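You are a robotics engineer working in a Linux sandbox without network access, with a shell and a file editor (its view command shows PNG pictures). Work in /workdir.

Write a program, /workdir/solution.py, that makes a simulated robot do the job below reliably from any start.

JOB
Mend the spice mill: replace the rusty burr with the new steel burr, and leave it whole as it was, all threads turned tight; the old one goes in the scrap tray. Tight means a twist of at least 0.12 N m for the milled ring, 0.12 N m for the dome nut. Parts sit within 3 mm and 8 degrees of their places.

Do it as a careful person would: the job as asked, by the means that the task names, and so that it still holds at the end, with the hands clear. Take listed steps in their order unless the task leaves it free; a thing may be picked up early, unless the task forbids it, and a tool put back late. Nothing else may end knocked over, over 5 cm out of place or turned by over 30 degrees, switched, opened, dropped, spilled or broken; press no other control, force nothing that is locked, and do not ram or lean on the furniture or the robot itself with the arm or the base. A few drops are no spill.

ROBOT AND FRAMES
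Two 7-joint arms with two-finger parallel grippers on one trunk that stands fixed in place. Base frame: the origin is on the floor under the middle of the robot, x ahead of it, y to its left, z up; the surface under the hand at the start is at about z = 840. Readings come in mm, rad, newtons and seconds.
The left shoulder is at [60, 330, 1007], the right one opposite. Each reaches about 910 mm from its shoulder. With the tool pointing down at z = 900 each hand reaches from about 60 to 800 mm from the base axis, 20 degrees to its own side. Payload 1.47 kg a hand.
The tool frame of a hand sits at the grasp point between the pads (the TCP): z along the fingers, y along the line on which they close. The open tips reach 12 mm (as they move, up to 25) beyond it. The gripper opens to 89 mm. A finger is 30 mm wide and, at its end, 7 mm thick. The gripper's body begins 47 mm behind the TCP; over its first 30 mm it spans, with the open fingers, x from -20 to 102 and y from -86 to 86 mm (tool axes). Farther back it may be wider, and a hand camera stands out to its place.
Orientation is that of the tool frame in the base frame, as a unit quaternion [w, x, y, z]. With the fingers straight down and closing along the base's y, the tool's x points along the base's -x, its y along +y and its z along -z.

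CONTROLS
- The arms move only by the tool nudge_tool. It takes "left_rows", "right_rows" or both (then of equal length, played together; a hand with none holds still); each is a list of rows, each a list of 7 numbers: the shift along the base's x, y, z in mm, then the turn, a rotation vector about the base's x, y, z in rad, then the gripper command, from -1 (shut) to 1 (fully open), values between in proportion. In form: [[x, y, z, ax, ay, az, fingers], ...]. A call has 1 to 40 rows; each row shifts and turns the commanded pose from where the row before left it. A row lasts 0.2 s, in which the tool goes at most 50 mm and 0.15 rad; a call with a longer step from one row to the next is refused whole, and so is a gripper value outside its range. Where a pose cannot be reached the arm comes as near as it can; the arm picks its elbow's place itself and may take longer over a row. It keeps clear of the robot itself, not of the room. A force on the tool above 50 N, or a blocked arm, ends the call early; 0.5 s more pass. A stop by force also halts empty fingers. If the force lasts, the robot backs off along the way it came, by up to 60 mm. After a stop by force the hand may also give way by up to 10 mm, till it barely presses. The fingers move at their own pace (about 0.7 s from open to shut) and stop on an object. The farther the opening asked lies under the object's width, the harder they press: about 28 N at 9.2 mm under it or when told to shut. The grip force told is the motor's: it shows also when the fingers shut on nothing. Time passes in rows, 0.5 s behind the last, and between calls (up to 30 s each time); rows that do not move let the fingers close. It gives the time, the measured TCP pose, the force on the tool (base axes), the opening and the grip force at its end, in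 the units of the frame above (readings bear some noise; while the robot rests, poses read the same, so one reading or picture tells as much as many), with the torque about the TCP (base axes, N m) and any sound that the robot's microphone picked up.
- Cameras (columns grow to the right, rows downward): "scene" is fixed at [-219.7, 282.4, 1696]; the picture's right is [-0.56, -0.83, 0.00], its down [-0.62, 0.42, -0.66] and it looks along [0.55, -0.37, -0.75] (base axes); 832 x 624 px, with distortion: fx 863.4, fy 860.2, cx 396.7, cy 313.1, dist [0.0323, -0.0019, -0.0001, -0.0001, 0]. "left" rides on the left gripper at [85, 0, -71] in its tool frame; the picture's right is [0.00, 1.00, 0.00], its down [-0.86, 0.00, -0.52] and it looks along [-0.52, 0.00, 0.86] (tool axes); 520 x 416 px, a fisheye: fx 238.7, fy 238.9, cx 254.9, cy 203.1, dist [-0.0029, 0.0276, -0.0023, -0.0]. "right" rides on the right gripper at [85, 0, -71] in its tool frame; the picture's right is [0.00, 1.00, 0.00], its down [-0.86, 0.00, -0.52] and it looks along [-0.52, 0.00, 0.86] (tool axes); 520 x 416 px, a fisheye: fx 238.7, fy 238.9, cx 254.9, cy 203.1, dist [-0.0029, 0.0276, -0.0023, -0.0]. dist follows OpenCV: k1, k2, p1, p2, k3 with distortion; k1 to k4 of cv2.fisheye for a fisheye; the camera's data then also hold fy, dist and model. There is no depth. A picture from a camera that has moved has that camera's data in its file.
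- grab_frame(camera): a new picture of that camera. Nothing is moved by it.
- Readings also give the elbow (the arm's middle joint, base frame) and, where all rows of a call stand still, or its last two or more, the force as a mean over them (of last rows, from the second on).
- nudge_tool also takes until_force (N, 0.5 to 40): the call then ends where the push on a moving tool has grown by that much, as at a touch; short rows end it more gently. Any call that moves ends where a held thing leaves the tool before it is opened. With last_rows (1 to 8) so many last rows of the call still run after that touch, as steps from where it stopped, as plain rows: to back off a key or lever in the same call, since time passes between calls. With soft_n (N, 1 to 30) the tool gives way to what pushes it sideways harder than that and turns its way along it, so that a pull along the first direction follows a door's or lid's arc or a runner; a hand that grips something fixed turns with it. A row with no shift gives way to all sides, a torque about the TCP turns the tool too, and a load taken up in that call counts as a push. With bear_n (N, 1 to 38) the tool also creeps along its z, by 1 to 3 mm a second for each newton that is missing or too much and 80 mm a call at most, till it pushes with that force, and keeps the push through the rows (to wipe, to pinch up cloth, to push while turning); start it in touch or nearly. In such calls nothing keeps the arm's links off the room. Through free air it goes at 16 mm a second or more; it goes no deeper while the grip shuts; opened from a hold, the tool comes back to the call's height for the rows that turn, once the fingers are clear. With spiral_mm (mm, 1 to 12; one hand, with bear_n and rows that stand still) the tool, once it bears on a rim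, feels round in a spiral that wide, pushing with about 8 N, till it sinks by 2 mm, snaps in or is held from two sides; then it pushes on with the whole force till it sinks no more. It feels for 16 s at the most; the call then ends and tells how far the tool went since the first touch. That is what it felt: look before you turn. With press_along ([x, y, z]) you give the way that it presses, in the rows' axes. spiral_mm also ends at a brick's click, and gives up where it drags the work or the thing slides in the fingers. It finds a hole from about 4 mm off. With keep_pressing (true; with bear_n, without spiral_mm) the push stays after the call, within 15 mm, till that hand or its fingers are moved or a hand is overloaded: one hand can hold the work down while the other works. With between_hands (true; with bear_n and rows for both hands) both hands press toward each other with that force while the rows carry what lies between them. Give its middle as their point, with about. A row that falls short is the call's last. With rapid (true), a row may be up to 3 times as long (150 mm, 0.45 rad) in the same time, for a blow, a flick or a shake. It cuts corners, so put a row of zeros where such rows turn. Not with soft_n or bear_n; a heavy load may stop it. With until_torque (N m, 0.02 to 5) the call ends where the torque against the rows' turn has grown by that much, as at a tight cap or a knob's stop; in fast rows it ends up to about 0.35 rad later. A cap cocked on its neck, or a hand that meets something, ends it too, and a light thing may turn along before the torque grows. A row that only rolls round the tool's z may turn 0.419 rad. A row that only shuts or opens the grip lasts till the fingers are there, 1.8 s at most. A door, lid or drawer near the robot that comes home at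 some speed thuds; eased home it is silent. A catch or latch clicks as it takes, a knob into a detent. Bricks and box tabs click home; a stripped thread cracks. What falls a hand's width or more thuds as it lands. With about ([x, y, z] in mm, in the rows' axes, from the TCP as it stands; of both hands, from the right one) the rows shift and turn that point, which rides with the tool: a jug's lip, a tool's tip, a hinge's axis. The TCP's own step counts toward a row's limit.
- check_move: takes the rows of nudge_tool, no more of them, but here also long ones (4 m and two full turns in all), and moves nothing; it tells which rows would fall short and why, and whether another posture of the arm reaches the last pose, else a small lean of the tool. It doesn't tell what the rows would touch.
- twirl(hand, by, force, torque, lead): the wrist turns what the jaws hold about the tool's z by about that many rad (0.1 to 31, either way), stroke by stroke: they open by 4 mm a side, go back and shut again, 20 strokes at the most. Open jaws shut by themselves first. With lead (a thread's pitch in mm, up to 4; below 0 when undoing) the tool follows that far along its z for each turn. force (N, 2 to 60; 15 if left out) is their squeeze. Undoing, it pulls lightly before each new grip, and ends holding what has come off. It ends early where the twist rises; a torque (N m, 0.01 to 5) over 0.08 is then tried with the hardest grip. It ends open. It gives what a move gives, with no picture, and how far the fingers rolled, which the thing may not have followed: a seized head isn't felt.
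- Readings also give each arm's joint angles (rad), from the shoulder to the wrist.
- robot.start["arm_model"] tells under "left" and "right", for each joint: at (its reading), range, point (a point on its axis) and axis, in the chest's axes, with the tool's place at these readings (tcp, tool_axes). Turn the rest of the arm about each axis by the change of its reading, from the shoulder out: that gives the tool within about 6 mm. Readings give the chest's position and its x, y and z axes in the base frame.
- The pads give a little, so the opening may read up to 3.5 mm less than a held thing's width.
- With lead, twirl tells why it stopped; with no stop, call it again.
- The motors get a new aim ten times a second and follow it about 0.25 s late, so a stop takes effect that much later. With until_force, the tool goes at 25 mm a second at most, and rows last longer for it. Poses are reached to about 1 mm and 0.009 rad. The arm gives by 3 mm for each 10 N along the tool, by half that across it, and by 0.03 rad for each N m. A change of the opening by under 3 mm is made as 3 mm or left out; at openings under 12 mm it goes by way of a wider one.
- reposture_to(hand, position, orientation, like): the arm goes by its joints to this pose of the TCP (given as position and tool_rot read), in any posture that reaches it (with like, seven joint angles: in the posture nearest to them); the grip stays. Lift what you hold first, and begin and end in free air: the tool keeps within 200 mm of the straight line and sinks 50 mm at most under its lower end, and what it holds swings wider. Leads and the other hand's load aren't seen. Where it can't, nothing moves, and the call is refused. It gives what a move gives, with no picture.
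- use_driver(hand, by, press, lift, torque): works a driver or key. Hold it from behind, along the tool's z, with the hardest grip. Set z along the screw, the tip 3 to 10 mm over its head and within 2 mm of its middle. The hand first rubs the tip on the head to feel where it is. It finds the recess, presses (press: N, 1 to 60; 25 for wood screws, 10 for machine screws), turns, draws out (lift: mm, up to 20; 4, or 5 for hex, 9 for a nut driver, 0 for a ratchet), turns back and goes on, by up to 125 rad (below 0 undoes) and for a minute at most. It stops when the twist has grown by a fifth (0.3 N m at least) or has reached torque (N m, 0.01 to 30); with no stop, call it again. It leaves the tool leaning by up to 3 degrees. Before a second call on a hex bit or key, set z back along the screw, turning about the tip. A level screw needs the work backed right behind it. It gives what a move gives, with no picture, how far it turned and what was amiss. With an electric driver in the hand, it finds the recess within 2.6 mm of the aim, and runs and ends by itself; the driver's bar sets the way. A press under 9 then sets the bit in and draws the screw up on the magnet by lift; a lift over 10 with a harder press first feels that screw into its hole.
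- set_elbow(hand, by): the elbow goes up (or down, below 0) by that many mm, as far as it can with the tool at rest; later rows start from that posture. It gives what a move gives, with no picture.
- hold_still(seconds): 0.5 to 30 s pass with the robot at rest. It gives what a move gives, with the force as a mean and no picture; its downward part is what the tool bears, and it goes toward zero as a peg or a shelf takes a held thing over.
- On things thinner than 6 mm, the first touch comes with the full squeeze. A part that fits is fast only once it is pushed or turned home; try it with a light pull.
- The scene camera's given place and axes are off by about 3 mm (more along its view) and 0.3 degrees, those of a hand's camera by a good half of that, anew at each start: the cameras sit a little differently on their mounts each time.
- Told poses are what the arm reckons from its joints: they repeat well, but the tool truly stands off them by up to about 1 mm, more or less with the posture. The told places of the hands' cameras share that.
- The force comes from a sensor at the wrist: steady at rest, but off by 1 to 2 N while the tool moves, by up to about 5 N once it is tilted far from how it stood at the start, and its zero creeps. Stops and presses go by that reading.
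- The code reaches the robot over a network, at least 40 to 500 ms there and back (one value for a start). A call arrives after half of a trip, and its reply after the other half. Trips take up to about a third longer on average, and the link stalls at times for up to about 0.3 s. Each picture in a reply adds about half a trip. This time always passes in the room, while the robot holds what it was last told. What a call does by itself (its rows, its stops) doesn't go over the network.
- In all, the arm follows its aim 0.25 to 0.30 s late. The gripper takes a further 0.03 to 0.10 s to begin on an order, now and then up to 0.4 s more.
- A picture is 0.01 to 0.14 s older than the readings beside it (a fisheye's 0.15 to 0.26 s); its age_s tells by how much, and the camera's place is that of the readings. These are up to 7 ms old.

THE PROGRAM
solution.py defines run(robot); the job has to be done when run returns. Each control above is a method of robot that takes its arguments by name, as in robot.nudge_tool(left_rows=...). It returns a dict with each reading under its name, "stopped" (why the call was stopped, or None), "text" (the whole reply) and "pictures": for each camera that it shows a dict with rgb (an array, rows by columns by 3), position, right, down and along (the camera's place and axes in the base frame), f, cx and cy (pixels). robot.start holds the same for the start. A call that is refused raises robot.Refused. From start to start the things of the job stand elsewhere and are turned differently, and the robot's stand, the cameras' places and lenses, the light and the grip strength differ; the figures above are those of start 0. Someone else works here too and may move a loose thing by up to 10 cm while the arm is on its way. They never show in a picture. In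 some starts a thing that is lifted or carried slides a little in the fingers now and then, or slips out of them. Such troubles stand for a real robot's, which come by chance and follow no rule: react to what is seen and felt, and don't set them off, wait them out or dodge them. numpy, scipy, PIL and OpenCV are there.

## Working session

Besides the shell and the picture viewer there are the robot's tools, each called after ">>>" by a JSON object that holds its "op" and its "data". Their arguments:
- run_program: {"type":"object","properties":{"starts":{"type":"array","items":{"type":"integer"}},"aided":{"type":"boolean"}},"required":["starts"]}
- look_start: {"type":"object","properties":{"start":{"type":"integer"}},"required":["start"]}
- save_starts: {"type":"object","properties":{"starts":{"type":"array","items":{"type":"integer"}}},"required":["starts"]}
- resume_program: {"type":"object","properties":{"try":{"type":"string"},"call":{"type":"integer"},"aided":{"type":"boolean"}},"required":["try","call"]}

Start 0 reads:
clock: 0.0
left_position: [358.5, 157.8, 1205.6]
left_tool_rot: [0.0, 0.0, 1.0, -0.001]
left_force: [0.0, -0.1, 0.1]
left_torque: [0.01, 0.01, 0.0]
left_width: 88.7
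left_grasp_force: 0.0
left_joint angles: [1.185, -0.398, -0.457, 1.682, -0.176, 1.813, -2.426]
left_elbow: [55.1, 404.0, 1294.9]
right_position: [366.8, -138.1, 1153.6]
right_tool_rot: [0.0, 0.0, 1.0, 0.0]
right_force: [0.0, 0.0, 0.0]
right_torque: [0.0, 0.0, 0.0]
right_width: 88.7
right_grasp_force: 0.0
right_joint angles: [1.033, -0.379, -0.354, 1.85, -0.129, 1.648, -2.449]
right_elbow: [44.0, -393.0, 1297.1]
chest position: [0.1, -0.2, 1007.0]
chest axes: [[1.0, 0.0, 0.0], [0.0, 1.0, 0.0], [0.0, 0.0, 1.0]]
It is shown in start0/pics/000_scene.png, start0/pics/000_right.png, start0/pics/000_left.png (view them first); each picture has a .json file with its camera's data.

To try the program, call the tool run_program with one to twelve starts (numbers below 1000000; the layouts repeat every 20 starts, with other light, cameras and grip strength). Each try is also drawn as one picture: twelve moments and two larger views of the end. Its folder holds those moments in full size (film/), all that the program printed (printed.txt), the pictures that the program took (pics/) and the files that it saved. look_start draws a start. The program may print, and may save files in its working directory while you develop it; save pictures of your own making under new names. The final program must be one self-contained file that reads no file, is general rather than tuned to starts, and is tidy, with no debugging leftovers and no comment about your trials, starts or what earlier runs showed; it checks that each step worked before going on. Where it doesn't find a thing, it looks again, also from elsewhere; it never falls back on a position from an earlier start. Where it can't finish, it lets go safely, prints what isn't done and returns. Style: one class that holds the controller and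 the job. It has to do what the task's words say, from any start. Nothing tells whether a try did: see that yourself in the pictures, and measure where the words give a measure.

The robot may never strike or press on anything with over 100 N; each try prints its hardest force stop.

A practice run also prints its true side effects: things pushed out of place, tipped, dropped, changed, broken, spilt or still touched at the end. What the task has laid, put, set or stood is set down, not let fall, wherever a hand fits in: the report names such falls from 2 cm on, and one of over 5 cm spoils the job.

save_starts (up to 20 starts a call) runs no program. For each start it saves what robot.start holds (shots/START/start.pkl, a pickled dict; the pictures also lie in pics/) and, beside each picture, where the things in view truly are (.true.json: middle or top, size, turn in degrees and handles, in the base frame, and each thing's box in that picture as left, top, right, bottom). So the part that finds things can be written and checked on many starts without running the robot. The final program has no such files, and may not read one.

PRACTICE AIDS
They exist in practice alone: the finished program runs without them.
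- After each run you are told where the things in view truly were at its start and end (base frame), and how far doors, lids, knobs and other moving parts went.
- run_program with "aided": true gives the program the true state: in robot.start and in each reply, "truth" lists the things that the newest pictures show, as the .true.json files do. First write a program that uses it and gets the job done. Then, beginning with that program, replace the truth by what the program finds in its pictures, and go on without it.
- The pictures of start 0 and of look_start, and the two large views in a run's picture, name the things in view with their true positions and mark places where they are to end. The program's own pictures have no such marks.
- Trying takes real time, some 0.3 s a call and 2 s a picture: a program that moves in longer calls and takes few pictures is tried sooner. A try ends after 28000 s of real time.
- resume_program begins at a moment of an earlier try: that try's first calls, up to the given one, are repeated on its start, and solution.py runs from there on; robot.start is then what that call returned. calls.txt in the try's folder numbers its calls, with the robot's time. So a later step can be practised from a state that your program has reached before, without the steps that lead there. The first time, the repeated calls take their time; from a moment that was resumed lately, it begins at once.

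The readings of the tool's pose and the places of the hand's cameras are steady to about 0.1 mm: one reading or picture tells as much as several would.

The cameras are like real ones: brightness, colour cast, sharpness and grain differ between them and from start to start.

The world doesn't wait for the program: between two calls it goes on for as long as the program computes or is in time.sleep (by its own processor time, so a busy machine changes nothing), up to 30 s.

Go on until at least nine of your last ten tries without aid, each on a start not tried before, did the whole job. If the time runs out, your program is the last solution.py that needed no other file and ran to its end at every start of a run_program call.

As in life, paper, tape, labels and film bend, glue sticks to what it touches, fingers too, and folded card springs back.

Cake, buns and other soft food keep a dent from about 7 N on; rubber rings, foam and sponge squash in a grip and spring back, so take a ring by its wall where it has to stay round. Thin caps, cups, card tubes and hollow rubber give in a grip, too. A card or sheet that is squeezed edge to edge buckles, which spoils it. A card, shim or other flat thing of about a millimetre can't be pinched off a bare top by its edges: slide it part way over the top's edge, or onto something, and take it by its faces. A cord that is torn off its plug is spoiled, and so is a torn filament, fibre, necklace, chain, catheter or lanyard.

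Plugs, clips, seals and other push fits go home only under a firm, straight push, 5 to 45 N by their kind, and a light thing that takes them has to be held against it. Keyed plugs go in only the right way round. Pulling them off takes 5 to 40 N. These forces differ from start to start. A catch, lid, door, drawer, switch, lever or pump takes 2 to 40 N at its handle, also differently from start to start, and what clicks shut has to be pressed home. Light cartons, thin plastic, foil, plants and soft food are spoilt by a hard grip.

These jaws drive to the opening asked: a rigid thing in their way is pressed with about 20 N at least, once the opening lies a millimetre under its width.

```bash
cd /workdir; ls -laR . | head -50; cat start0/pics/*.json; nproc; free -g; python3 -c "import cv2, numpy, scipy; print(cv2.__version__, numpy.__version__, scipy.__version__)"
```

```text
.:
total 16
drwxr-xr-x  4 agent agent 4096 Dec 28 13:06 .
drwxr-xr-x 22 root  root  4096 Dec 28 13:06 ..
drwxr-xr-x  2 agent agent 4096 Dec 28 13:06 pics
drwxr-xr-x  3 agent agent 4096 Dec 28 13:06 start0

./pics:
total 8
drwxr-xr-x 2 agent agent 4096 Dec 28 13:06 .
drwxr-xr-x 4 agent agent 4096 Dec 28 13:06 ..

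./start0:
total 12
drwxr-xr-x 3 agent agent 4096 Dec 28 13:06 .
drwxr-xr-x 4 agent agent 4096 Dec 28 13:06 ..
drwxr-xr-x 2 agent agent 4096 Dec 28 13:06 pics

./start0/pics:
total 1416
drwxr-xr-x 2 agent agent   4096 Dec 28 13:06 .
drwxr-xr-x 3 agent agent   4096 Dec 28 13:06 ..
-rw-r--r-- 1 agent agent    270 Jan  1  1970 000_left.json
-rw-r--r-- 1 agent agent 332629 Jan  1  1970 000_left.png
-rw-r--r-- 1 agent agent    269 Jan  1  1970 000_right.json
-rw-r--r-- 1 agent agent 341032 Jan  1  1970 000_right.png
-rw-r--r-- 1 agent agent    277 Jan  1  1970 000_scene.json
-rw-r--r-- 1 agent agent 747764 Jan  1  1970 000_scene.png
{"position": [274.3, 158.1, 1275.8], "right": [-0.0009, 1.0, -0.0009], "down": [0.8559, 0.0013, 0.5171], "along": [0.5171, -0.0003, -0.8559], "f": 238.7, "cx": 254.9, "cy": 203.1, "fy": 238.9, "dist": [-0.0029, 0.0276, -0.0023, -0.0], "model": "fisheye", "age_s": 0.198}{"position": [281.0, -138.0, 1224.6], "right": [0.0003, 1.0, 0.0008], "down": [0.8561, -0.0007, 0.5167], "along": [0.5167, 0.0005, -0.8561], "f": 238.7, "cx": 254.9, "cy": 203.1, "fy": 238.9, "dist": [-0.0029, 0.0276, -0.0023, -0.0], "model": "fisheye", "age_s": 0.182}{"position": [-219.7, 282.4, 1696.0], "right": [-0.5601, -0.8284, 0.0], "down": [-0.6194, 0.4188, -0.664], "along": [0.5501, -0.3719, -0.7477], "f": 863.4, "cx": 396.7, "cy": 313.1, "fy": 860.2, "dist": [0.0323, -0.0019, -0.0001, -0.0001, 0], "model": "radial", "age_s": 0.106}2
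               total        used        free      shared  buff/cache   available
Mem:               3           0           3           0           0           3
Swap:              0           0           0
4.12.0 2.3.5 1.16.1
```

View /workdir/start0/pics/000_scene.png

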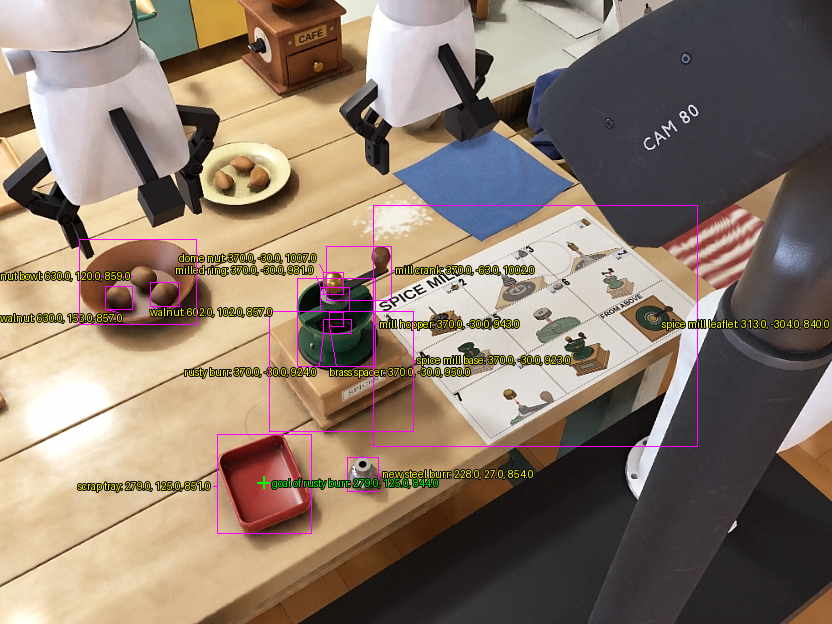

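View /workdir/start0/pics/000_right.png

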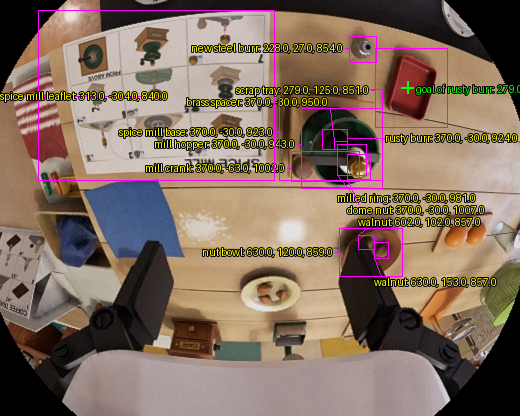

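View /workdir/start0/pics/000_left.png

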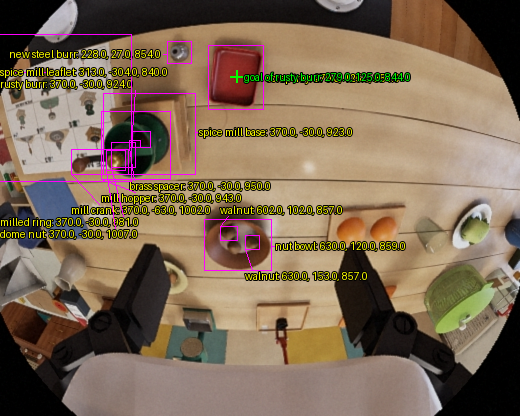

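>>> {"op": "save_starts", "data": {"starts": [0,1,2,3,4,5,6,7,8,9,10,11,12,13,14,15,16,17,18,19]}}

```text
shots/0: start.pkl, pics/000_scene.true.json, pics/000_right.true.json, pics/000_left.true.json
shots/1: start.pkl, pics/000_scene.true.json, pics/000_right.true.json, pics/000_left.true.json
shots/2: start.pkl, pics/000_scene.true.json, pics/000_right.true.json, pics/000_left.true.json
shots/3: start.pkl, pics/000_scene.true.json, pics/000_right.true.json, pics/000_left.true.json
shots/4: start.pkl, pics/000_scene.true.json, pics/000_right.true.json, pics/000_left.true.json
shots/5: start.pkl, pics/000_scene.true.json, pics/000_right.true.json, pics/000_left.true.json
shots/6: start.pkl, pics/000_scene.true.json, pics/000_right.true.json, pics/000_left.true.json
shots/7: start.pkl, pics/000_scene.true.json, pics/000_right.true.json, pics/000_left.true.json
shots/8: start.pkl, pics/000_scene.true.json, pics/000_right.true.json, pics/000_left.true.json
shots/9: start.pkl, pics/000_scene.true.json, pics/000_right.true.json, pics/000_left.true.json
shots/10: start.pkl, pics/000_scene.true.json, pics/000_right.true.json, pics/000_left.true.json
shots/11: start.pkl, pics/000_scene.true.json, pics/000_right.true.json, pics/000_left.true.json
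shots/12: start.pkl, pics/000_scene.true.json, pics/000_right.true.json, pics/000_left.true.json
shots/13: start.pkl, pics/000_scene.true.json, pics/000_right.true.json, pics/000_left.true.json
shots/14: start.pkl, pics/000_scene.true.json, pics/000_right.true.json, pics/000_left.true.json
shots/15: start.pkl, pics/000_scene.true.json, pics/000_right.true.json, pics/000_left.true.json
shots/16: start.pkl, pics/000_scene.true.json, pics/000_right.true.json, pics/000_left.true.json
shots/17: start.pkl, pics/000_scene.true.json, pics/000_right.true.json, pics/000_left.true.json
shots/18: start.pkl, pics/000_scene.true.json, pics/000_right.true.json, pics/000_left.true.json
shots/19: start.pkl, pics/000_scene.true.json, pics/000_right.true.json, pics/000_left.true.json
```

```bash
cd /workdir; ls -R shots/0; cat shots/0/pics/000_scene.true.json; python3 -c "
import pickle
s=pickle.load(open('shots/0/start.pkl','rb'))
for k,v in s.items():
    if k=='pictures':
        for c,p in v.items(): print(c,{a:(b if a!='rgb' else b.shape) for a,b in p.items()})
    else: print(k,v)
"
```

```text
shots/0:
pics
start.pkl

shots/0/pics:
000_left.json
000_left.png
000_left.true.json
000_right.json
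000_right.png
000_right.true.json
000_scene.json
000_scene.png
000_scene.true.json
{"time_s": 0.0, "things": [{"name": "new steel burr", "centre": [228.0, 27.0, 854.0], "size": [34.0, 34.0, 29.0], "yaw": -30.0, "tilt": 0, "foot_top_z": [840.0, 869.0], "box": [347, 457, 378, 491]}, {"name": "brass spacer", "centre": [370.0, -30.0, 950.0], "size": [16.0, 16.0, 22.0], "yaw": -90.0, "tilt": 0, "foot_top_z": [939.0, 960.0], "box": [329, 312, 343, 326]}, {"name": "mill hopper", "centre": [370.0, -30.0, 943.0], "size": [88.0, 88.0, 66.0], "yaw": -90.0, "tilt": 0, "foot_top_z": [910.0, 976.0], "box": [297, 278, 375, 366]}, {"name": "mill crank", "centre": [370.0, -63.0, 1002.0], "size": [83.0, 22.0, 33.0], "yaw": -90.0, "tilt": 0, "foot_top_z": [986.0, 1019.0], "box": [326, 246, 391, 300]}, {"name": "milled ring", "centre": [370.0, -30.0, 981.0], "size": [32.0, 32.0, 10.0], "yaw": -90.0, "tilt": 0, "foot_top_z": [976.0, 986.0], "box": [320, 287, 349, 311]}, {"name": "dome nut", "centre": [370.0, -30.0, 1007.0], "size": [22.0, 22.0, 19.0], "yaw": -90.0, "tilt": 0, "foot_top_z": [998.0, 1017.0], "box": [323, 272, 343, 294]}, {"name": "rusty burr", "centre": [370.0, -30.0, 924.0], "size": [34.0, 34.0, 29.0], "yaw": -90.0, "tilt": 0, "foot_top_z": [910.0, 939.0], "box": [323, 319, 351, 333]}, {"name": "scrap", "top": [279.0, 125.0, 844.0], "size": [94.0, 74.0], "yaw": -9.0}, {"name": "spice mill base", "centre": [370.0, -30.0, 923.0], "size": [130.0, 130.0, 167.0], "yaw": -90.0, "tilt": 0, "foot_top_z": [840.0, 1007.0], "box": [269, 311, 413, 431]}, {"name": "spice mill leaflet", "centre": [313.0, -304.0, 840.0], "size": [370.0, 264.0, 1.0], "yaw": -91.0, "tilt": 0, "foot_top_z": [840.0, 841.0], "box": [373, 205, 697, 446]}, {"name": "scrap tray", "centre": [279.0, 125.0, 851.0], "size":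 [100.0, 80.0, 22.0], "yaw": -9.0, "tilt": 0, "foot_top_z": [840.0, 862.0], "box": [217, 434, 311, 533]}, {"name": "walnut", "centre": [602.0, 102.0, 857.0], "size": [32.0, 36.0, 30.0], "yaw": -166.0, "tilt": 46, "foot_top_z": [832.0, 883.0], "box": [150, 282, 179, 306]}, {"name": "walnut", "centre": [630.0, 153.0, 857.0], "size": [32.0, 36.0, 30.0], "yaw": 86.0, "tilt": 44, "foot_top_z": [834.0, 879.0], "box": [105, 286, 132, 309]}, {"name": "nut bowl", "centre": [630.0, 120.0, 859.0], "size": [150.0, 146.0, 38.0], "yaw": 90.0, "tilt": 0, "foot_top_z": [840.0, 878.0], "box": [79, 239, 196, 324]}]}stopped None
text clock: 0.0
left_position: [358.5, 157.8, 1205.6]
left_tool_rot: [0.0, 0.0, 1.0, -0.001]
left_force: [0.0, -0.1, 0.1]
left_torque: [0.01, 0.01, 0.0]
left_width: 88.7
left_grasp_force: 0.0
left_joint angles: [1.185, -0.398, -0.457, 1.682, -0.176, 1.813, -2.426]
left_elbow: [55.1, 404.0, 1294.9]
right_position: [366.8, -138.1, 1153.6]
right_tool_rot: [0.0, 0.0, 1.0, 0.0]
right_force: [0.0, 0.0, 0.0]
right_torque: [0.0, 0.0, 0.0]
right_width: 88.7
right_grasp_force: 0.0
right_joint angles: [1.033, -0.379, -0.354, 1.85, -0.129, 1.648, -2.449]
right_elbow: [44.0, -393.0, 1297.1]
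chest position: [0.1, -0.2, 1007.0]
chest axes: [[1.0, 0.0, 0.0], [0.0, 1.0, 0.0], [0.0, 0.0, 1.0]]
clock 0.0
left_position [358.5, 157.8, 1205.6]
left_tool_rot [0.0, 0.0, 1.0, -0.001]
left_force [0.0, -0.1, 0.1]
left_torque [0.01, 0.01, 0.0]
left_width 88.7
left_grasp_force 0.0
left_joint angles [1.185, -0.398, -0.457, 1.682, -0.176, 1.813, -2.426]
left_elbow [55.1, 404.0, 1294.9]
right_position [366.8, -138.1, 1153.6]
right_tool_rot [0.0, 0.0, 1.0, 0.0]
right_force [0.0, 0.0, 0.0]
right_torque [0.0, 0.0, 0.0]
right_width 88.7
right_grasp_force 0.0
right_joint angles [1.033, -0.379, -0.354, 1.85, -0.129, 1.648, -2.449]
right_elbow [44.0, -393.0, 1297.1]
chest position [0.1, -0.2, 1007.0]
chest axes [[1.0, 0.0, 0.0], [0.0, 1.0, 0.0], [0.0, 0.0, 1.0]]
scene {'position': array([-219.7,  282.4, 1696. ]), 'right': array([-0.5601, -0.8284,  0.    ]), 'down': array([-0.6194,  0.4188, -0.664 ]), 'along': array([ 0.5501, -0.3719, -0.7477]), 'f': 863.4, 'cx': 396.7, 'cy': 313.1, 'fy': 860.2, 'dist': array([ 0.0323, -0.0019, -0.0001, -0.0001,  0.    ]), 'model': 'radial', 'age_s': 0.106, 'rgb': (624, 832, 3)}
right {'position': array([ 281. , -138. , 1224.6]), 'right': array([3.e-04, 1.e+00, 8.e-04]), 'down': array([ 8.561e-01, -7.000e-04,  5.167e-01]), 'along': array([ 5.167e-01,  5.000e-04, -8.561e-01]), 'f': 238.7, 'cx': 254.9, 'cy': 203.1, 'fy': 238.9, 'dist': array([-0.0029,  0.0276, -0.0023, -0.    ]), 'model': 'fisheye', 'age_s': 0.182, 'rgb': (416, 520, 3)}
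left {'position': array([ 274.3,  158.1, 1275.8]), 'right': array([-9.e-04,  1.e+00, -9.e-04]), 'down': array([0.8559, 0.0013, 0.5171]), 'along': array([ 5.171e-01, -3.000e-04, -8.559e-01]), 'f': 238.7, 'cx': 254.9, 'cy': 203.1, 'fy': 238.9, 'dist': array([-0.0029,  0.0276, -0.0023, -0.    ]), 'model': 'fisheye', 'age_s': 0.198, 'rgb': (416, 520, 3)}
arm_model {'left': {'at': [1.18438, -0.39759, -0.45745, 1.6825, -0.17593, 1.81375, -2.42601], 'range': [[-3.05433, 3.05433], [-2.02458, 2.05949], [-3.05433, 3.05433], [-0.05236, 3.15905], [-3.05433, 3.05433], [-1.65806, 3.10669], [-3.05433, 3.05433]], 'point': [[60.0, 330.0, 0.0], [60.0, 330.0, 0.0], [17.2, 435.1, 270.2], [55.1, 403.6, 288.4], [301.0, 208.2, 445.4], [301.0, 208.2, 445.4], [358.4, 158.1, 348.6]], 'axis': [[0.0, 0.0, -1.0], [0.9263, 0.3769, 0.0], [0.1459, -0.3586, -0.922], [0.6776, 0.7153, -0.171], [-0.7326, 0.636, -0.2425], [0.6558, 0.7549, -0.0013], [-0.0006, 0.0022, 1.0]], 'slides': [False, False, False, False, False, False, False], 'tcp': [358.5, 157.8, 198.8], 'tool_axes': [[-1.0, -0.0003, -0.0006], [-0.0003, 1.0, -0.0022], [0.0006, -0.0022, -1.0]]}, 'right': {'at': [1.03358, -0.37909, -0.35395, 1.8504, -0.1295, 1.64811, -2.44817], 'range': [[-3.05433, 3.05433], [-2.02458, 2.05949], [-3.05433, 3.05433], [-0.05236, 3.15905], [-3.05433, 3.05433], [-1.65806, 3.10669], [-3.05433, 3.05433]], 'point': [[60.0, -330.0, 0.0], [60.0, -330.0, 0.0], [4.5, -423.2, 272.2], [43.6, -393.2, 290.4], [308.1, -186.5, 393.5], [308.1, -186.5, 393.5], [366.6, -138.0, 296.5]], 'axis': [[0.0, 0.0, 1.0], [-0.8592, 0.5117, 0.0], [-0.1893, -0.3179, 0.929], [-0.6411, 0.7567, 0.1283], [0.7671, 0.6368, 0.0772], [-0.6387, 0.7694, -0.0005], [0.0003, -0.0005, -1.0]], 'slides': [False, False, False, False, False, False, False], 'tcp': [366.7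, -138.1, 146.7], 'tool_axes': [[-1.0, 0.0006, -0.0003], [0.0006, 1.0, -0.0005], [0.0003, -0.0005, -1.0]]}}
```

View /workdir/shots/0/pics/000_scene.png

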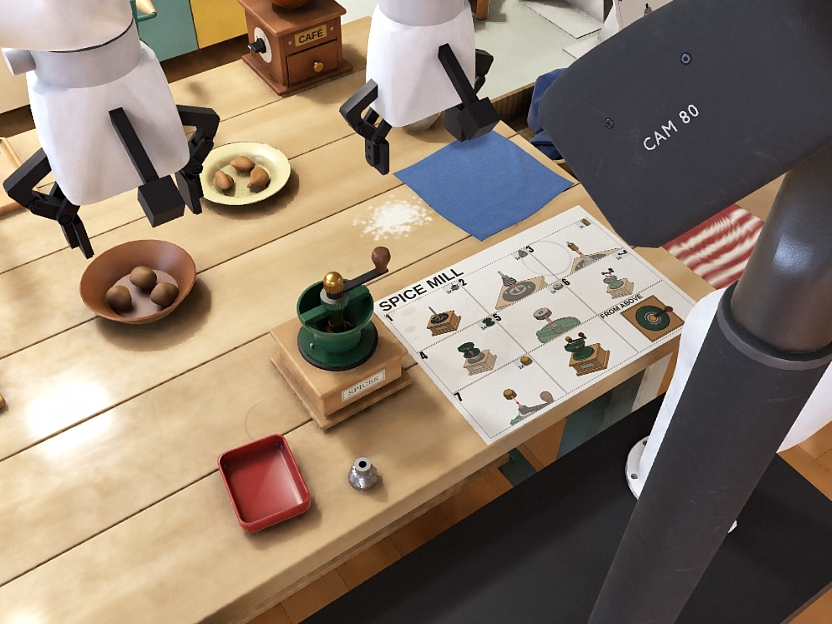

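```bash
cd /workdir; mkdir -p work; python3 -c "
import json,cv2,numpy as np
for i in range(20):
    T={}
    for c in ['scene','left','right']:
        for t in json.load(open(f'shots/{i}/pics/000_{c}.true.json'))['things']:
            T[t['name']]=t
    print('---',i)
    for n,t in sorted(T.items()):
        print('  ',n,t.get('centre',t.get('top')),t['size'],t['yaw'],t.get('tilt'),t.get('foot_top_z'))
for k in range(5):
    ims=[cv2.imread(f'shots/{i}/pics/000_scene.png') for i in range(4*k,4*k+4)]
    cv2.imwrite(f'work/m{k}.png',np.vstack([np.hstack(ims[:2]),np.hstack(ims[2:])]))
"
```

```text
--- 0
   brass spacer [370.0, -30.0, 950.0] [16.0, 16.0, 22.0] -90.0 0 [939.0, 960.0]
   dome nut [370.0, -30.0, 1007.0] [22.0, 22.0, 19.0] -90.0 0 [998.0, 1017.0]
   mill crank [370.0, -63.0, 1002.0] [83.0, 22.0, 33.0] -90.0 0 [986.0, 1019.0]
   mill hopper [370.0, -30.0, 943.0] [88.0, 88.0, 66.0] -90.0 0 [910.0, 976.0]
   milled ring [370.0, -30.0, 981.0] [32.0, 32.0, 10.0] -90.0 0 [976.0, 986.0]
   new steel burr [228.0, 27.0, 854.0] [34.0, 34.0, 29.0] -30.0 0 [840.0, 869.0]
   nut bowl [630.0, 120.0, 859.0] [150.0, 146.0, 38.0] 90.0 0 [840.0, 878.0]
   rusty burr [370.0, -30.0, 924.0] [34.0, 34.0, 29.0] -90.0 0 [910.0, 939.0]
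   scrap [279.0, 125.0, 844.0] [94.0, 74.0] -9.0 None None
   scrap tray [279.0, 125.0, 851.0] [100.0, 80.0, 22.0] -9.0 0 [840.0, 862.0]
   spice mill base [370.0, -30.0, 923.0] [130.0, 130.0, 167.0] -90.0 0 [840.0, 1007.0]
   spice mill leaflet [313.0, -304.0, 840.0] [370.0, 264.0, 1.0] -91.0 0 [840.0, 841.0]
   walnut [630.0, 153.0, 857.0] [32.0, 36.0, 30.0] 86.0 44 [834.0, 879.0]
--- 1
   brass spacer [370.0, -180.0, 950.0] [16.0, 16.0, 22.0] -90.0 0 [939.0, 960.0]
   dome nut [370.0, -180.0, 1007.0] [22.0, 22.0, 19.0] -90.0 0 [998.0, 1017.0]
   mill crank [370.0, -213.0, 1002.0] [83.0, 22.0, 33.0] -90.0 0 [986.0, 1019.0]
   mill hopper [370.0, -180.0, 943.0] [88.0, 88.0, 66.0] -90.0 0 [910.0, 976.0]
   milled ring [370.0, -180.0, 981.0] [32.0, 32.0, 10.0] -90.0 0 [976.0, 986.0]
   new steel burr [313.0, -75.0, 854.0] [34.0, 34.0, 29.0] -176.0 0 [840.0, 869.0]
   nut bowl [630.0, -30.0, 859.0] [150.0, 146.0, 38.0] 90.0 0 [840.0, 878.0]
   orange half [600.0, 235.0, 871.0] [72.0, 72.0, 34.0] 90.0 0 [854.0, 888.0]
   rusty burr [370.0, -180.0, 924.0] [34.0, 34.0, 29.0] -90.0 0 [910.0, 939.0]
   scrap [326.0, 55.0, 844.0] [94.0, 74.0] 42.0 None None
   scrap tray [326.0, 55.0, 851.0] [100.0, 80.0, 22.0] 42.0 0 [840.0, 862.0]
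   spice mill base [370.0, -180.0, 923.0] [130.0, 130.0, 167.0] -90.0 0 [840.0, 1007.0]
   spice mill leaflet [320.0, -470.0, 840.0] [370.0, 264.0, 1.0] -89.0 0 [840.0, 841.0]
   walnut [645.0, -39.0, 859.0] [32.0, 36.0, 30.0] -31.0 18 [839.0, 878.0]
--- 2
   brass spacer [370.0, -80.0, 950.0] [16.0, 16.0, 22.0] -90.0 0 [939.0, 960.0]
   dome nut [370.0, -80.0, 1007.0] [22.0, 22.0, 19.0] -90.0 0 [998.0, 1017.0]
   mill crank [370.0, -112.0, 1002.0] [83.0, 22.0, 33.0] -90.0 0 [986.0, 1019.0]
   mill hopper [370.0, -80.0, 943.0] [88.0, 88.0, 66.0] -90.0 0 [910.0, 976.0]
   milled ring [370.0, -80.0, 981.0] [32.0, 32.0, 10.0] -90.0 0 [976.0, 986.0]
   new steel burr [226.0, -33.0, 854.0] [34.0, 34.0, 29.0] -95.0 0 [840.0, 869.0]
   nut bowl [630.0, 70.0, 859.0] [150.0, 146.0, 38.0] 90.0 0 [840.0, 878.0]
   rusty burr [370.0, -80.0, 924.0] [34.0, 34.0, 29.0] -90.0 0 [910.0, 939.0]
   scrap [278.0, 96.0, 844.0] [94.0, 74.0] 148.0 None None
   scrap tray [278.0, 96.0, 851.0] [100.0, 80.0, 22.0] 148.0 0 [840.0, 862.0]
   spice mill base [370.0, -80.0, 923.0] [130.0, 130.0, 167.0] -90.0 0 [840.0, 1007.0]
   spice mill leaflet [320.0, -375.0, 840.0] [370.0, 264.0, 1.0] -90.0 0 [840.0, 841.0]
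   walnut [630.0, 104.0, 857.0] [32.0, 36.0, 30.0] 86.0 44 [834.0, 879.0]
--- 3
   brass spacer [420.0, 20.0, 950.0] [16.0, 16.0, 22.0] -90.0 0 [939.0, 960.0]
   dome nut [420.0, 20.0, 1007.0] [22.0, 22.0, 19.0] -90.0 0 [998.0, 1017.0]
   mill crank [420.0, -12.0, 1002.0] [83.0, 22.0, 33.0] -90.0 0 [986.0, 1019.0]
   mill hopper [420.0, 20.0, 943.0] [88.0, 88.0, 66.0] -90.0 0 [910.0, 976.0]
   milled ring [420.0, 20.0, 981.0] [32.0, 32.0, 10.0] -90.0 0 [976.0, 986.0]
   new steel burr [338.0, 125.0, 854.0] [34.0, 34.0, 29.0] -87.0 0 [840.0, 869.0]
   rusty burr [420.0, 20.0, 924.0] [34.0, 34.0, 29.0] -90.0 0 [910.0, 939.0]
   scrap [470.0, 190.0, 844.0] [94.0, 74.0] -90.0 None None
   scrap tray [470.0, 190.0, 851.0] [100.0, 80.0, 22.0] -90.0 0 [840.0, 862.0]
   spice mill base [420.0, 20.0, 923.0] [130.0, 130.0, 167.0] -90.0 0 [840.0, 1007.0]
   spice mill leaflet [370.0, -275.0, 840.0] [370.0, 264.0, 1.0] -90.0 0 [840.0, 841.0]
   walnut [652.0, 152.0, 857.0] [32.0, 36.0, 30.0] -166.0 46 [832.0, 883.0]
--- 4
   brass spacer [370.0, -80.0, 950.0] [16.0, 16.0, 22.0] -90.0 0 [939.0, 960.0]
   dome nut [370.0, -80.0, 1007.0] [22.0, 22.0, 19.0] -90.0 0 [998.0, 1017.0]
   mill crank [370.0, -112.0, 1002.0] [83.0, 22.0, 33.0] -90.0 0 [986.0, 1019.0]
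   mill hopper [370.0, -80.0, 943.0] [88.0, 88.0, 66.0] -90.0 0 [910.0, 976.0]
   milled ring [370.0, -80.0, 981.0] [32.0, 32.0, 10.0] -90.0 0 [976.0, 986.0]
   new steel burr [252.0, 54.0, 854.0] [34.0, 34.0, 29.0] 156.0 0 [840.0, 869.0]
   nut bowl [630.0, 70.0, 859.0] [150.0, 146.0, 38.0] 90.0 0 [840.0, 878.0]
   orange half [600.0, 335.0, 871.0] [72.0, 72.0, 34.0] 90.0 0 [854.0, 888.0]
   rusty burr [370.0, -80.0, 924.0] [34.0, 34.0, 29.0] -90.0 0 [910.0, 939.0]
   scrap [391.0, 91.0, 844.0] [94.0, 74.0] -107.0 None None
   scrap tray [391.0, 91.0, 851.0] [100.0, 80.0, 22.0] -107.0 0 [840.0, 862.0]
   spice mill base [370.0, -80.0, 923.0] [130.0, 130.0, 167.0] -90.0 0 [840.0, 1007.0]
   spice mill leaflet [320.0, -375.0, 840.0] [370.0, 264.0, 1.0] -90.0 0 [840.0, 841.0]
   walnut [645.0, 62.0, 859.0] [32.0, 36.0, 30.0] -31.0 18 [839.0, 878.0]
--- 5
   brass spacer [370.0, -80.0, 950.0] [16.0, 16.0, 22.0] -90.0 0 [939.0, 960.0]
   dome nut [370.0, -80.0, 1007.0] [22.0, 22.0, 19.0] -90.0 0 [998.0, 1017.0]
   mill crank [370.0, -112.0, 1002.0] [83.0, 22.0, 33.0] -90.0 0 [986.0, 1019.0]
   mill hopper [370.0, -80.0, 943.0] [88.0, 88.0, 66.0] -90.0 0 [910.0, 976.0]
   milled ring [370.0, -80.0, 981.0] [32.0, 32.0, 10.0] -90.0 0 [976.0, 986.0]
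   new steel burr [303.0, 122.0, 854.0] [34.0, 34.0, 29.0] -179.0 0 [840.0, 869.0]
   nut bowl [630.0, 70.0, 859.0] [150.0, 146.0, 38.0] 90.0 0 [840.0, 878.0]
   orange half [600.0, 335.0, 871.0] [72.0, 72.0, 34.0] 90.0 0 [854.0, 888.0]
   rusty burr [370.0, -80.0, 924.0] [34.0, 34.0, 29.0] -90.0 0 [910.0, 939.0]
   scrap [420.0, 90.0, 844.0] [94.0, 74.0] -90.0 None None
   scrap tray [420.0, 90.0, 851.0] [100.0, 80.0, 22.0] -90.0 0 [840.0, 862.0]
   spice mill base [370.0, -80.0, 923.0] [130.0, 130.0, 167.0] -90.0 0 [840.0, 1007.0]
   spice mill leaflet [313.0, -372.0, 840.0] [370.0, 264.0, 1.0] -89.0 0 [840.0, 841.0]
   walnut [630.0, 104.0, 857.0] [32.0, 36.0, 30.0] 86.0 44 [834.0, 879.0]
--- 6
   brass spacer [370.0, -30.0, 950.0] [16.0, 16.0, 22.0] -90.0 0 [939.0, 960.0]
   dome nut [370.0, -30.0, 1007.0] [22.0, 22.0, 19.0] -90.0 0 [998.0, 1017.0]
   mill crank [370.0, -62.0, 1002.0] [83.0, 22.0, 33.0] -90.0 0 [986.0, 1019.0]
   mill hopper [370.0, -30.0, 943.0] [88.0, 88.0, 66.0] -90.0 0 [910.0, 976.0]
   milled ring [370.0, -30.0, 981.0] [32.0, 32.0, 10.0] -90.0 0 [976.0, 986.0]
   new steel burr [240.0, 48.0, 854.0] [34.0, 34.0, 29.0] -150.0 0 [840.0, 869.0]
   rusty burr [370.0, -30.0, 924.0] [34.0, 34.0, 29.0] -90.0 0 [910.0, 939.0]
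   scrap [346.0, 125.0, 844.0] [94.0, 74.0] 87.0 None None
   scrap tray [346.0, 125.0, 851.0] [100.0, 80.0, 22.0] 87.0 0 [840.0, 862.0]
   spice mill base [370.0, -30.0, 923.0] [130.0, 130.0, 167.0] -90.0 0 [840.0, 1007.0]
   spice mill leaflet [320.0, -325.0, 840.0] [370.0, 264.0, 1.0] -90.0 0 [840.0, 841.0]
--- 7
   brass spacer [370.0, -30.0, 950.0] [16.0, 16.0, 22.0] -90.0 0 [939.0, 960.0]
   dome nut [370.0, -30.0, 1007.0] [22.0, 22.0, 19.0] -90.0 0 [998.0, 1017.0]
   mill crank [370.0, -63.0, 1002.0] [83.0, 22.0, 33.0] -90.0 0 [986.0, 1019.0]
   mill hopper [370.0, -30.0, 943.0] [88.0, 88.0, 66.0] -90.0 0 [910.0, 976.0]
   milled ring [370.0, -30.0, 981.0] [32.0, 32.0, 10.0] -90.0 0 [976.0, 986.0]
   new steel burr [252.0, 162.0, 854.0] [34.0, 34.0, 29.0] -138.0 0 [840.0, 869.0]
   nut bowl [630.0, 120.0, 859.0] [150.0, 146.0, 38.0] 90.0 0 [840.0, 878.0]
   rusty burr [370.0, -30.0, 924.0] [34.0, 34.0, 29.0] -90.0 0 [910.0, 939.0]
   scrap [368.0, 115.0, 844.0] [94.0, 74.0] 153.0 None None
   scrap tray [368.0, 115.0, 851.0] [100.0, 80.0, 22.0] 153.0 0 [840.0, 862.0]
   spice mill base [370.0, -30.0, 923.0] [130.0, 130.0, 167.0] -90.0 0 [840.0, 1007.0]
   spice mill leaflet [320.0, -325.0, 840.0] [370.0, 264.0, 1.0] -90.0 0 [840.0, 841.0]
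   walnut [645.0, 111.0, 859.0] [32.0, 36.0, 30.0] -31.0 18 [839.0, 878.0]
--- 8
   brass spacer [470.0, 20.0, 950.0] [16.0, 16.0, 22.0] -90.0 0 [939.0, 960.0]
   dome nut [470.0, 20.0, 1007.0] [22.0, 22.0, 19.0] -90.0 0 [998.0, 1017.0]
   mill crank [470.0, -13.0, 1002.0] [83.0, 22.0, 33.0] -90.0 0 [986.0, 1019.0]
   mill hopper [470.0, 20.0, 943.0] [88.0, 88.0, 66.0] -90.0 0 [910.0, 976.0]
   milled ring [470.0, 20.0, 981.0] [32.0, 32.0, 10.0] -90.0 0 [976.0, 986.0]
   new steel burr [521.0, 126.0, 854.0] [34.0, 34.0, 29.0] 156.0 0 [840.0, 869.0]
   rusty burr [470.0, 20.0, 924.0] [34.0, 34.0, 29.0] -90.0 0 [910.0, 939.0]
   scrap [442.0, 227.0, 844.0] [94.0, 74.0] 30.0 None None
   scrap tray [442.0, 227.0, 851.0] [100.0, 80.0, 22.0] 30.0 0 [840.0, 862.0]
   spice mill base [470.0, 20.0, 923.0] [130.0, 130.0, 167.0] -90.0 0 [840.0, 1007.0]
   spice mill leaflet [415.0, -268.0, 840.0] [370.0, 264.0, 1.0] -91.0 0 [840.0, 841.0]
--- 9
   brass spacer [420.0, -130.0, 950.0] [16.0, 16.0, 22.0] -90.0 0 [939.0, 960.0]
   dome nut [420.0, -130.0, 1007.0] [22.0, 22.0, 19.0] -90.0 0 [998.0, 1017.0]
   mill crank [420.0, -162.0, 1002.0] [83.0, 22.0, 33.0] -90.0 0 [986.0, 1019.0]
   mill hopper [420.0, -130.0, 943.0] [88.0, 88.0, 66.0] -90.0 0 [910.0, 976.0]
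   milled ring [420.0, -130.0, 981.0] [32.0, 32.0, 10.0] -90.0 0 [976.0, 986.0]
   new steel burr [306.0, 70.0, 854.0] [34.0, 34.0, 29.0] 19.0 0 [840.0, 869.0]
   rusty burr [420.0, -130.0, 924.0] [34.0, 34.0, 29.0] -90.0 0 [910.0, 939.0]
   scrap [470.0, 40.0, 844.0] [94.0, 74.0] -90.0 None None
   scrap tray [470.0, 40.0, 851.0] [100.0, 80.0, 22.0] -90.0 0 [840.0, 862.0]
   spice mill base [420.0, -130.0, 923.0] [130.0, 130.0, 167.0] -90.0 0 [840.0, 1007.0]
   spice mill leaflet [366.0, -410.0, 840.0] [370.0, 264.0, 1.0] -90.0 0 [840.0, 841.0]
--- 10
   brass spacer [420.0, -80.0, 950.0] [16.0, 16.0, 22.0] -90.0 0 [939.0, 960.0]
   dome nut [420.0, -80.0, 1007.0] [22.0, 22.0, 19.0] -90.0 0 [998.0, 1017.0]
   mill crank [420.0, -112.0, 1002.0] [83.0, 22.0, 33.0] -90.0 0 [986.0, 1019.0]
   mill hopper [420.0, -80.0, 943.0] [88.0, 88.0, 66.0] -90.0 0 [910.0, 976.0]
   milled ring [420.0, -80.0, 981.0] [32.0, 32.0, 10.0] -90.0 0 [976.0, 986.0]
   new steel burr [331.0, 52.0, 854.0] [34.0, 34.0, 29.0] 102.0 0 [840.0, 869.0]
   rusty burr [420.0, -80.0, 924.0] [34.0, 34.0, 29.0] -90.0 0 [910.0, 939.0]
   scrap [470.0, 90.0, 844.0] [94.0, 74.0] -90.0 None None
   scrap tray [470.0, 90.0, 851.0] [100.0, 80.0, 22.0] -90.0 0 [840.0, 862.0]
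   spice mill base [420.0, -80.0, 923.0] [130.0, 130.0, 167.0] -90.0 0 [840.0, 1007.0]
   spice mill leaflet [370.0, -375.0, 840.0] [370.0, 264.0, 1.0] -90.0 0 [840.0, 841.0]
--- 11
   brass spacer [370.0, -80.0, 950.0] [16.0, 16.0, 22.0] -90.0 0 [939.0, 960.0]
   dome nut [370.0, -80.0, 1007.0] [22.0, 22.0, 19.0] -90.0 0 [998.0, 1017.0]
   mill crank [370.0, -112.0, 1002.0] [83.0, 22.0, 33.0] -90.0 0 [986.0, 1019.0]
   mill hopper [370.0, -80.0, 943.0] [88.0, 88.0, 66.0] -90.0 0 [910.0, 976.0]
   milled ring [370.0, -80.0, 981.0] [32.0, 32.0, 10.0] -90.0 0 [976.0, 986.0]
   new steel burr [310.0, 32.0, 854.0] [34.0, 34.0, 29.0] -99.0 0 [840.0, 869.0]
   nut bowl [630.0, 70.0, 859.0] [150.0, 146.0, 38.0] 90.0 0 [840.0, 878.0]
   orange half [600.0, 335.0, 871.0] [72.0, 72.0, 34.0] 90.0 0 [854.0, 888.0]
   rusty burr [370.0, -80.0, 924.0] [34.0, 34.0, 29.0] -90.0 0 [910.0, 939.0]
   scrap [420.0, 90.0, 844.0] [94.0, 74.0] -90.0 None None
   scrap tray [420.0, 90.0, 851.0] [100.0, 80.0, 22.0] -90.0 0 [840.0, 862.0]
   spice mill base [370.0, -80.0, 923.0] [130.0, 130.0, 167.0] -90.0 0 [840.0, 1007.0]
   spice mill leaflet [319.0, -372.0, 840.0] [370.0, 264.0, 1.0] -92.0 0 [840.0, 841.0]
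   walnut [645.0, 62.0, 859.0] [32.0, 36.0, 30.0] -31.0 18 [839.0, 878.0]
--- 12
   brass spacer [370.0, -80.0, 950.0] [16.0, 16.0, 22.0] -90.0 0 [939.0, 960.0]
   dome nut [370.0, -80.0, 1007.0] [22.0, 22.0, 19.0] -90.0 0 [998.0, 1017.0]
   mill crank [370.0, -112.0, 1002.0] [83.0, 22.0, 33.0] -90.0 0 [986.0, 1019.0]
   mill hopper [370.0, -80.0, 943.0] [88.0, 88.0, 66.0] -90.0 0 [910.0, 976.0]
   milled ring [370.0, -80.0, 981.0] [32.0, 32.0, 10.0] -90.0 0 [976.0, 986.0]
   new steel burr [265.0, -54.0, 854.0] [34.0, 34.0, 29.0] 180.0 0 [840.0, 869.0]
   nut bowl [630.0, 70.0, 859.0] [150.0, 146.0, 38.0] 90.0 0 [840.0, 878.0]
   rusty burr [370.0, -80.0, 924.0] [34.0, 34.0, 29.0] -90.0 0 [910.0, 939.0]
   scrap [420.0, 90.0, 844.0] [94.0, 74.0] -90.0 None None
   scrap tray [420.0, 90.0, 851.0] [100.0, 80.0, 22.0] -90.0 0 [840.0, 862.0]
   spice mill base [370.0, -80.0, 923.0] [130.0, 130.0, 167.0] -90.0 0 [840.0, 1007.0]
   spice mill leaflet [318.0, -377.0, 840.0] [370.0, 264.0, 1.0] -89.0 0 [840.0, 841.0]
   walnut [630.0, 104.0, 857.0] [32.0, 36.0, 30.0] 86.0 44 [834.0, 879.0]
--- 13
   brass spacer [370.0, -30.0, 950.0] [16.0, 16.0, 22.0] -90.0 0 [939.0, 960.0]
   dome nut [370.0, -30.0, 1007.0] [22.0, 22.0, 19.0] -90.0 0 [998.0, 1017.0]
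   mill crank [370.0, -63.0, 1002.0] [83.0, 22.0, 33.0] -90.0 0 [986.0, 1019.0]
   mill hopper [370.0, -30.0, 943.0] [88.0, 88.0, 66.0] -90.0 0 [910.0, 976.0]
   milled ring [370.0, -30.0, 981.0] [32.0, 32.0, 10.0] -90.0 0 [976.0, 986.0]
   new steel burr [291.0, 219.0, 854.0] [34.0, 34.0, 29.0] -46.0 0 [840.0, 869.0]
   rusty burr [370.0, -30.0, 924.0] [34.0, 34.0, 29.0] -90.0 0 [910.0, 939.0]
   scrap [420.0, 140.0, 844.0] [94.0, 74.0] -90.0 None None
   scrap tray [420.0, 140.0, 851.0] [100.0, 80.0, 22.0] -90.0 0 [840.0, 862.0]
   spice mill base [370.0, -30.0, 923.0] [130.0, 130.0, 167.0] -90.0 0 [840.0, 1007.0]
   spice mill leaflet [320.0, -325.0, 840.0] [370.0, 264.0, 1.0] -90.0 0 [840.0, 841.0]
--- 14
   brass spacer [370.0, -180.0, 950.0] [16.0, 16.0, 22.0] -90.0 0 [939.0, 960.0]
   dome nut [370.0, -180.0, 1007.0] [22.0, 22.0, 19.0] -90.0 0 [998.0, 1017.0]
   mill crank [370.0, -212.0, 1002.0] [83.0, 22.0, 33.0] -90.0 0 [986.0, 1019.0]
   mill hopper [370.0, -180.0, 943.0] [88.0, 88.0, 66.0] -90.0 0 [910.0, 976.0]
   milled ring [370.0, -180.0, 981.0] [32.0, 32.0, 10.0] -90.0 0 [976.0, 986.0]
   new steel burr [282.0, 71.0, 854.0] [34.0, 34.0, 29.0] -115.0 0 [840.0, 869.0]
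   nut bowl [630.0, -30.0, 859.0] [150.0, 146.0, 38.0] 90.0 0 [840.0, 878.0]
   orange half [600.0, 235.0, 871.0] [72.0, 72.0, 34.0] 90.0 0 [854.0, 888.0]
   rusty burr [370.0, -180.0, 924.0] [34.0, 34.0, 29.0] -90.0 0 [910.0, 939.0]
   scrap [420.0, -10.0, 844.0] [94.0, 74.0] -90.0 None None
   scrap tray [420.0, -10.0, 851.0] [100.0, 80.0, 22.0] -90.0 0 [840.0, 862.0]
   spice mill base [370.0, -180.0, 923.0] [130.0, 130.0, 167.0] -90.0 0 [840.0, 1007.0]
   spice mill leaflet [320.0, -475.0, 840.0] [370.0, 264.0, 1.0] -90.0 0 [840.0, 841.0]
   walnut [645.0, -38.0, 859.0] [32.0, 36.0, 30.0] -31.0 18 [839.0, 878.0]
--- 15
   brass spacer [370.0, -130.0, 950.0] [16.0, 16.0, 22.0] -90.0 0 [939.0, 960.0]
   dome nut [370.0, -130.0, 1007.0] [22.0, 22.0, 19.0] -90.0 0 [998.0, 1017.0]
   mill crank [370.0, -162.0, 1002.0] [83.0, 22.0, 33.0] -90.0 0 [986.0, 1019.0]
   mill hopper [370.0, -130.0, 943.0] [88.0, 88.0, 66.0] -90.0 0 [910.0, 976.0]
   milled ring [370.0, -130.0, 981.0] [32.0, 32.0, 10.0] -90.0 0 [976.0, 986.0]
   new steel burr [315.0, 139.0, 854.0] [34.0, 34.0, 29.0] 39.0 0 [840.0, 869.0]
   nut bowl [630.0, 20.0, 859.0] [150.0, 146.0, 38.0] 90.0 0 [840.0, 878.0]
   orange half [600.0, 285.0, 871.0] [72.0, 72.0, 34.0] 90.0 0 [854.0, 888.0]
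   rusty burr [370.0, -130.0, 924.0] [34.0, 34.0, 29.0] -90.0 0 [910.0, 939.0]
   scrap [420.0, 40.0, 844.0] [94.0, 74.0] -90.0 None None
   scrap tray [420.0, 40.0, 851.0] [100.0, 80.0, 22.0] -90.0 0 [840.0, 862.0]
   spice mill base [370.0, -130.0, 923.0] [130.0, 130.0, 167.0] -90.0 0 [840.0, 1007.0]
   spice mill leaflet [320.0, -425.0, 840.0] [370.0, 264.0, 1.0] -90.0 0 [840.0, 841.0]
   walnut [645.0, 12.0, 859.0] [32.0, 36.0, 30.0] -31.0 18 [839.0, 878.0]
--- 16
   brass spacer [370.0, -80.0, 950.0] [16.0, 16.0, 22.0] -90.0 0 [939.0, 960.0]
   dome nut [370.0, -80.0, 1007.0] [22.0, 22.0, 19.0] -90.0 0 [998.0, 1017.0]
   mill crank [370.0, -112.0, 1002.0] [83.0, 22.0, 33.0] -90.0 0 [986.0, 1019.0]
   mill hopper [370.0, -80.0, 943.0] [88.0, 88.0, 66.0] -90.0 0 [910.0, 976.0]
   milled ring [370.0, -80.0, 981.0] [32.0, 32.0, 10.0] -90.0 0 [976.0, 986.0]
   new steel burr [389.0, -198.0, 855.0] [34.0, 34.0, 29.0] -144.0 0 [841.0, 870.0]
   rusty burr [370.0, -80.0, 924.0] [34.0, 34.0, 29.0] -90.0 0 [910.0, 939.0]
   scrap [420.0, 90.0, 844.0] [94.0, 74.0] -90.0 None None
   scrap tray [420.0, 90.0, 851.0] [100.0, 80.0, 22.0] -90.0 0 [840.0, 862.0]
   spice mill base [370.0, -80.0, 923.0] [130.0, 130.0, 167.0] -90.0 0 [840.0, 1007.0]
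   spice mill leaflet [320.0, -375.0, 840.0] [370.0, 264.0, 1.0] -90.0 0 [840.0, 841.0]
   walnut [602.0, 52.0, 857.0] [32.0, 36.0, 30.0] -166.0 46 [832.0, 883.0]
--- 17
   brass spacer [370.0, -80.0, 950.0] [16.0, 16.0, 22.0] -90.0 0 [939.0, 960.0]
   dome nut [370.0, -80.0, 1007.0] [22.0, 22.0, 19.0] -90.0 0 [998.0, 1017.0]
   mill crank [370.0, -112.0, 1002.0] [83.0, 22.0, 33.0] -90.0 0 [986.0, 1019.0]
   mill hopper [370.0, -80.0, 943.0] [88.0, 88.0, 66.0] -90.0 0 [910.0, 976.0]
   milled ring [370.0, -80.0, 981.0] [32.0, 32.0, 10.0] -90.0 0 [976.0, 986.0]
   new steel burr [323.0, -187.0, 855.0] [34.0, 34.0, 29.0] 69.0 2 [840.0, 870.0]
   nut bowl [630.0, 70.0, 859.0] [150.0, 146.0, 38.0] 90.0 0 [840.0, 878.0]
   rusty burr [370.0, -80.0, 924.0] [34.0, 34.0, 29.0] -90.0 0 [910.0, 939.0]
   scrap [390.0, 63.0, 844.0] [94.0, 74.0] -86.0 None None
   scrap tray [390.0, 63.0, 851.0] [100.0, 80.0, 22.0] -86.0 0 [840.0, 862.0]
   spice mill base [370.0, -80.0, 923.0] [130.0, 130.0, 167.0] -90.0 0 [840.0, 1007.0]
   spice mill leaflet [320.0, -375.0, 840.0] [370.0, 264.0, 1.0] -90.0 0 [840.0, 841.0]
   walnut [645.0, 62.0, 859.0] [32.0, 36.0, 30.0] -31.0 18 [839.0, 878.0]
--- 18
   brass spacer [470.0, 20.0, 950.0] [16.0, 16.0, 22.0] -90.0 0 [939.0, 960.0]
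   dome nut [470.0, 20.0, 1007.0] [22.0, 22.0, 19.0] -90.0 0 [998.0, 1017.0]
   mill crank [470.0, -13.0, 1002.0] [83.0, 22.0, 33.0] -90.0 0 [986.0, 1019.0]
   mill hopper [470.0, 20.0, 943.0] [88.0, 88.0, 66.0] -90.0 0 [910.0, 976.0]
   milled ring [470.0, 20.0, 981.0] [32.0, 32.0, 10.0] -90.0 0 [976.0, 986.0]
   new steel burr [347.0, 45.0, 854.0] [34.0, 34.0, 29.0] 140.0 0 [840.0, 869.0]
   rusty burr [470.0, 20.0, 924.0] [34.0, 34.0, 29.0] -90.0 0 [910.0, 939.0]
   scrap [446.0, 238.0, 844.0] [94.0, 74.0] 4.0 None None
   scrap tray [446.0, 238.0, 851.0] [100.0, 80.0, 22.0] 4.0 0 [840.0, 862.0]
   spice mill base [470.0, 20.0, 923.0] [130.0, 130.0, 167.0] -90.0 0 [840.0, 1007.0]
   spice mill leaflet [420.0, -275.0, 840.0] [370.0, 264.0, 1.0] -90.0 0 [840.0, 841.0]
--- 19
   bean jug [755.0, -572.0, 896.0] [109.0, 80.0, 111.0] -70.0 0 [840.0, 951.0]Traceback (most recent call last):
  File "<string>", line 10, in <module>
    print('  ',n,t.get('centre',t.get('top')),t['size'],t['yaw'],t.get('tilt'),t.get('foot_top_z'))
                                              ~^^^^^^^^
KeyError: 'size'
```

View /workdir/work/m0.png

```text
The path /workdir/work/m0.png does not exist. Please provide a valid path.
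```

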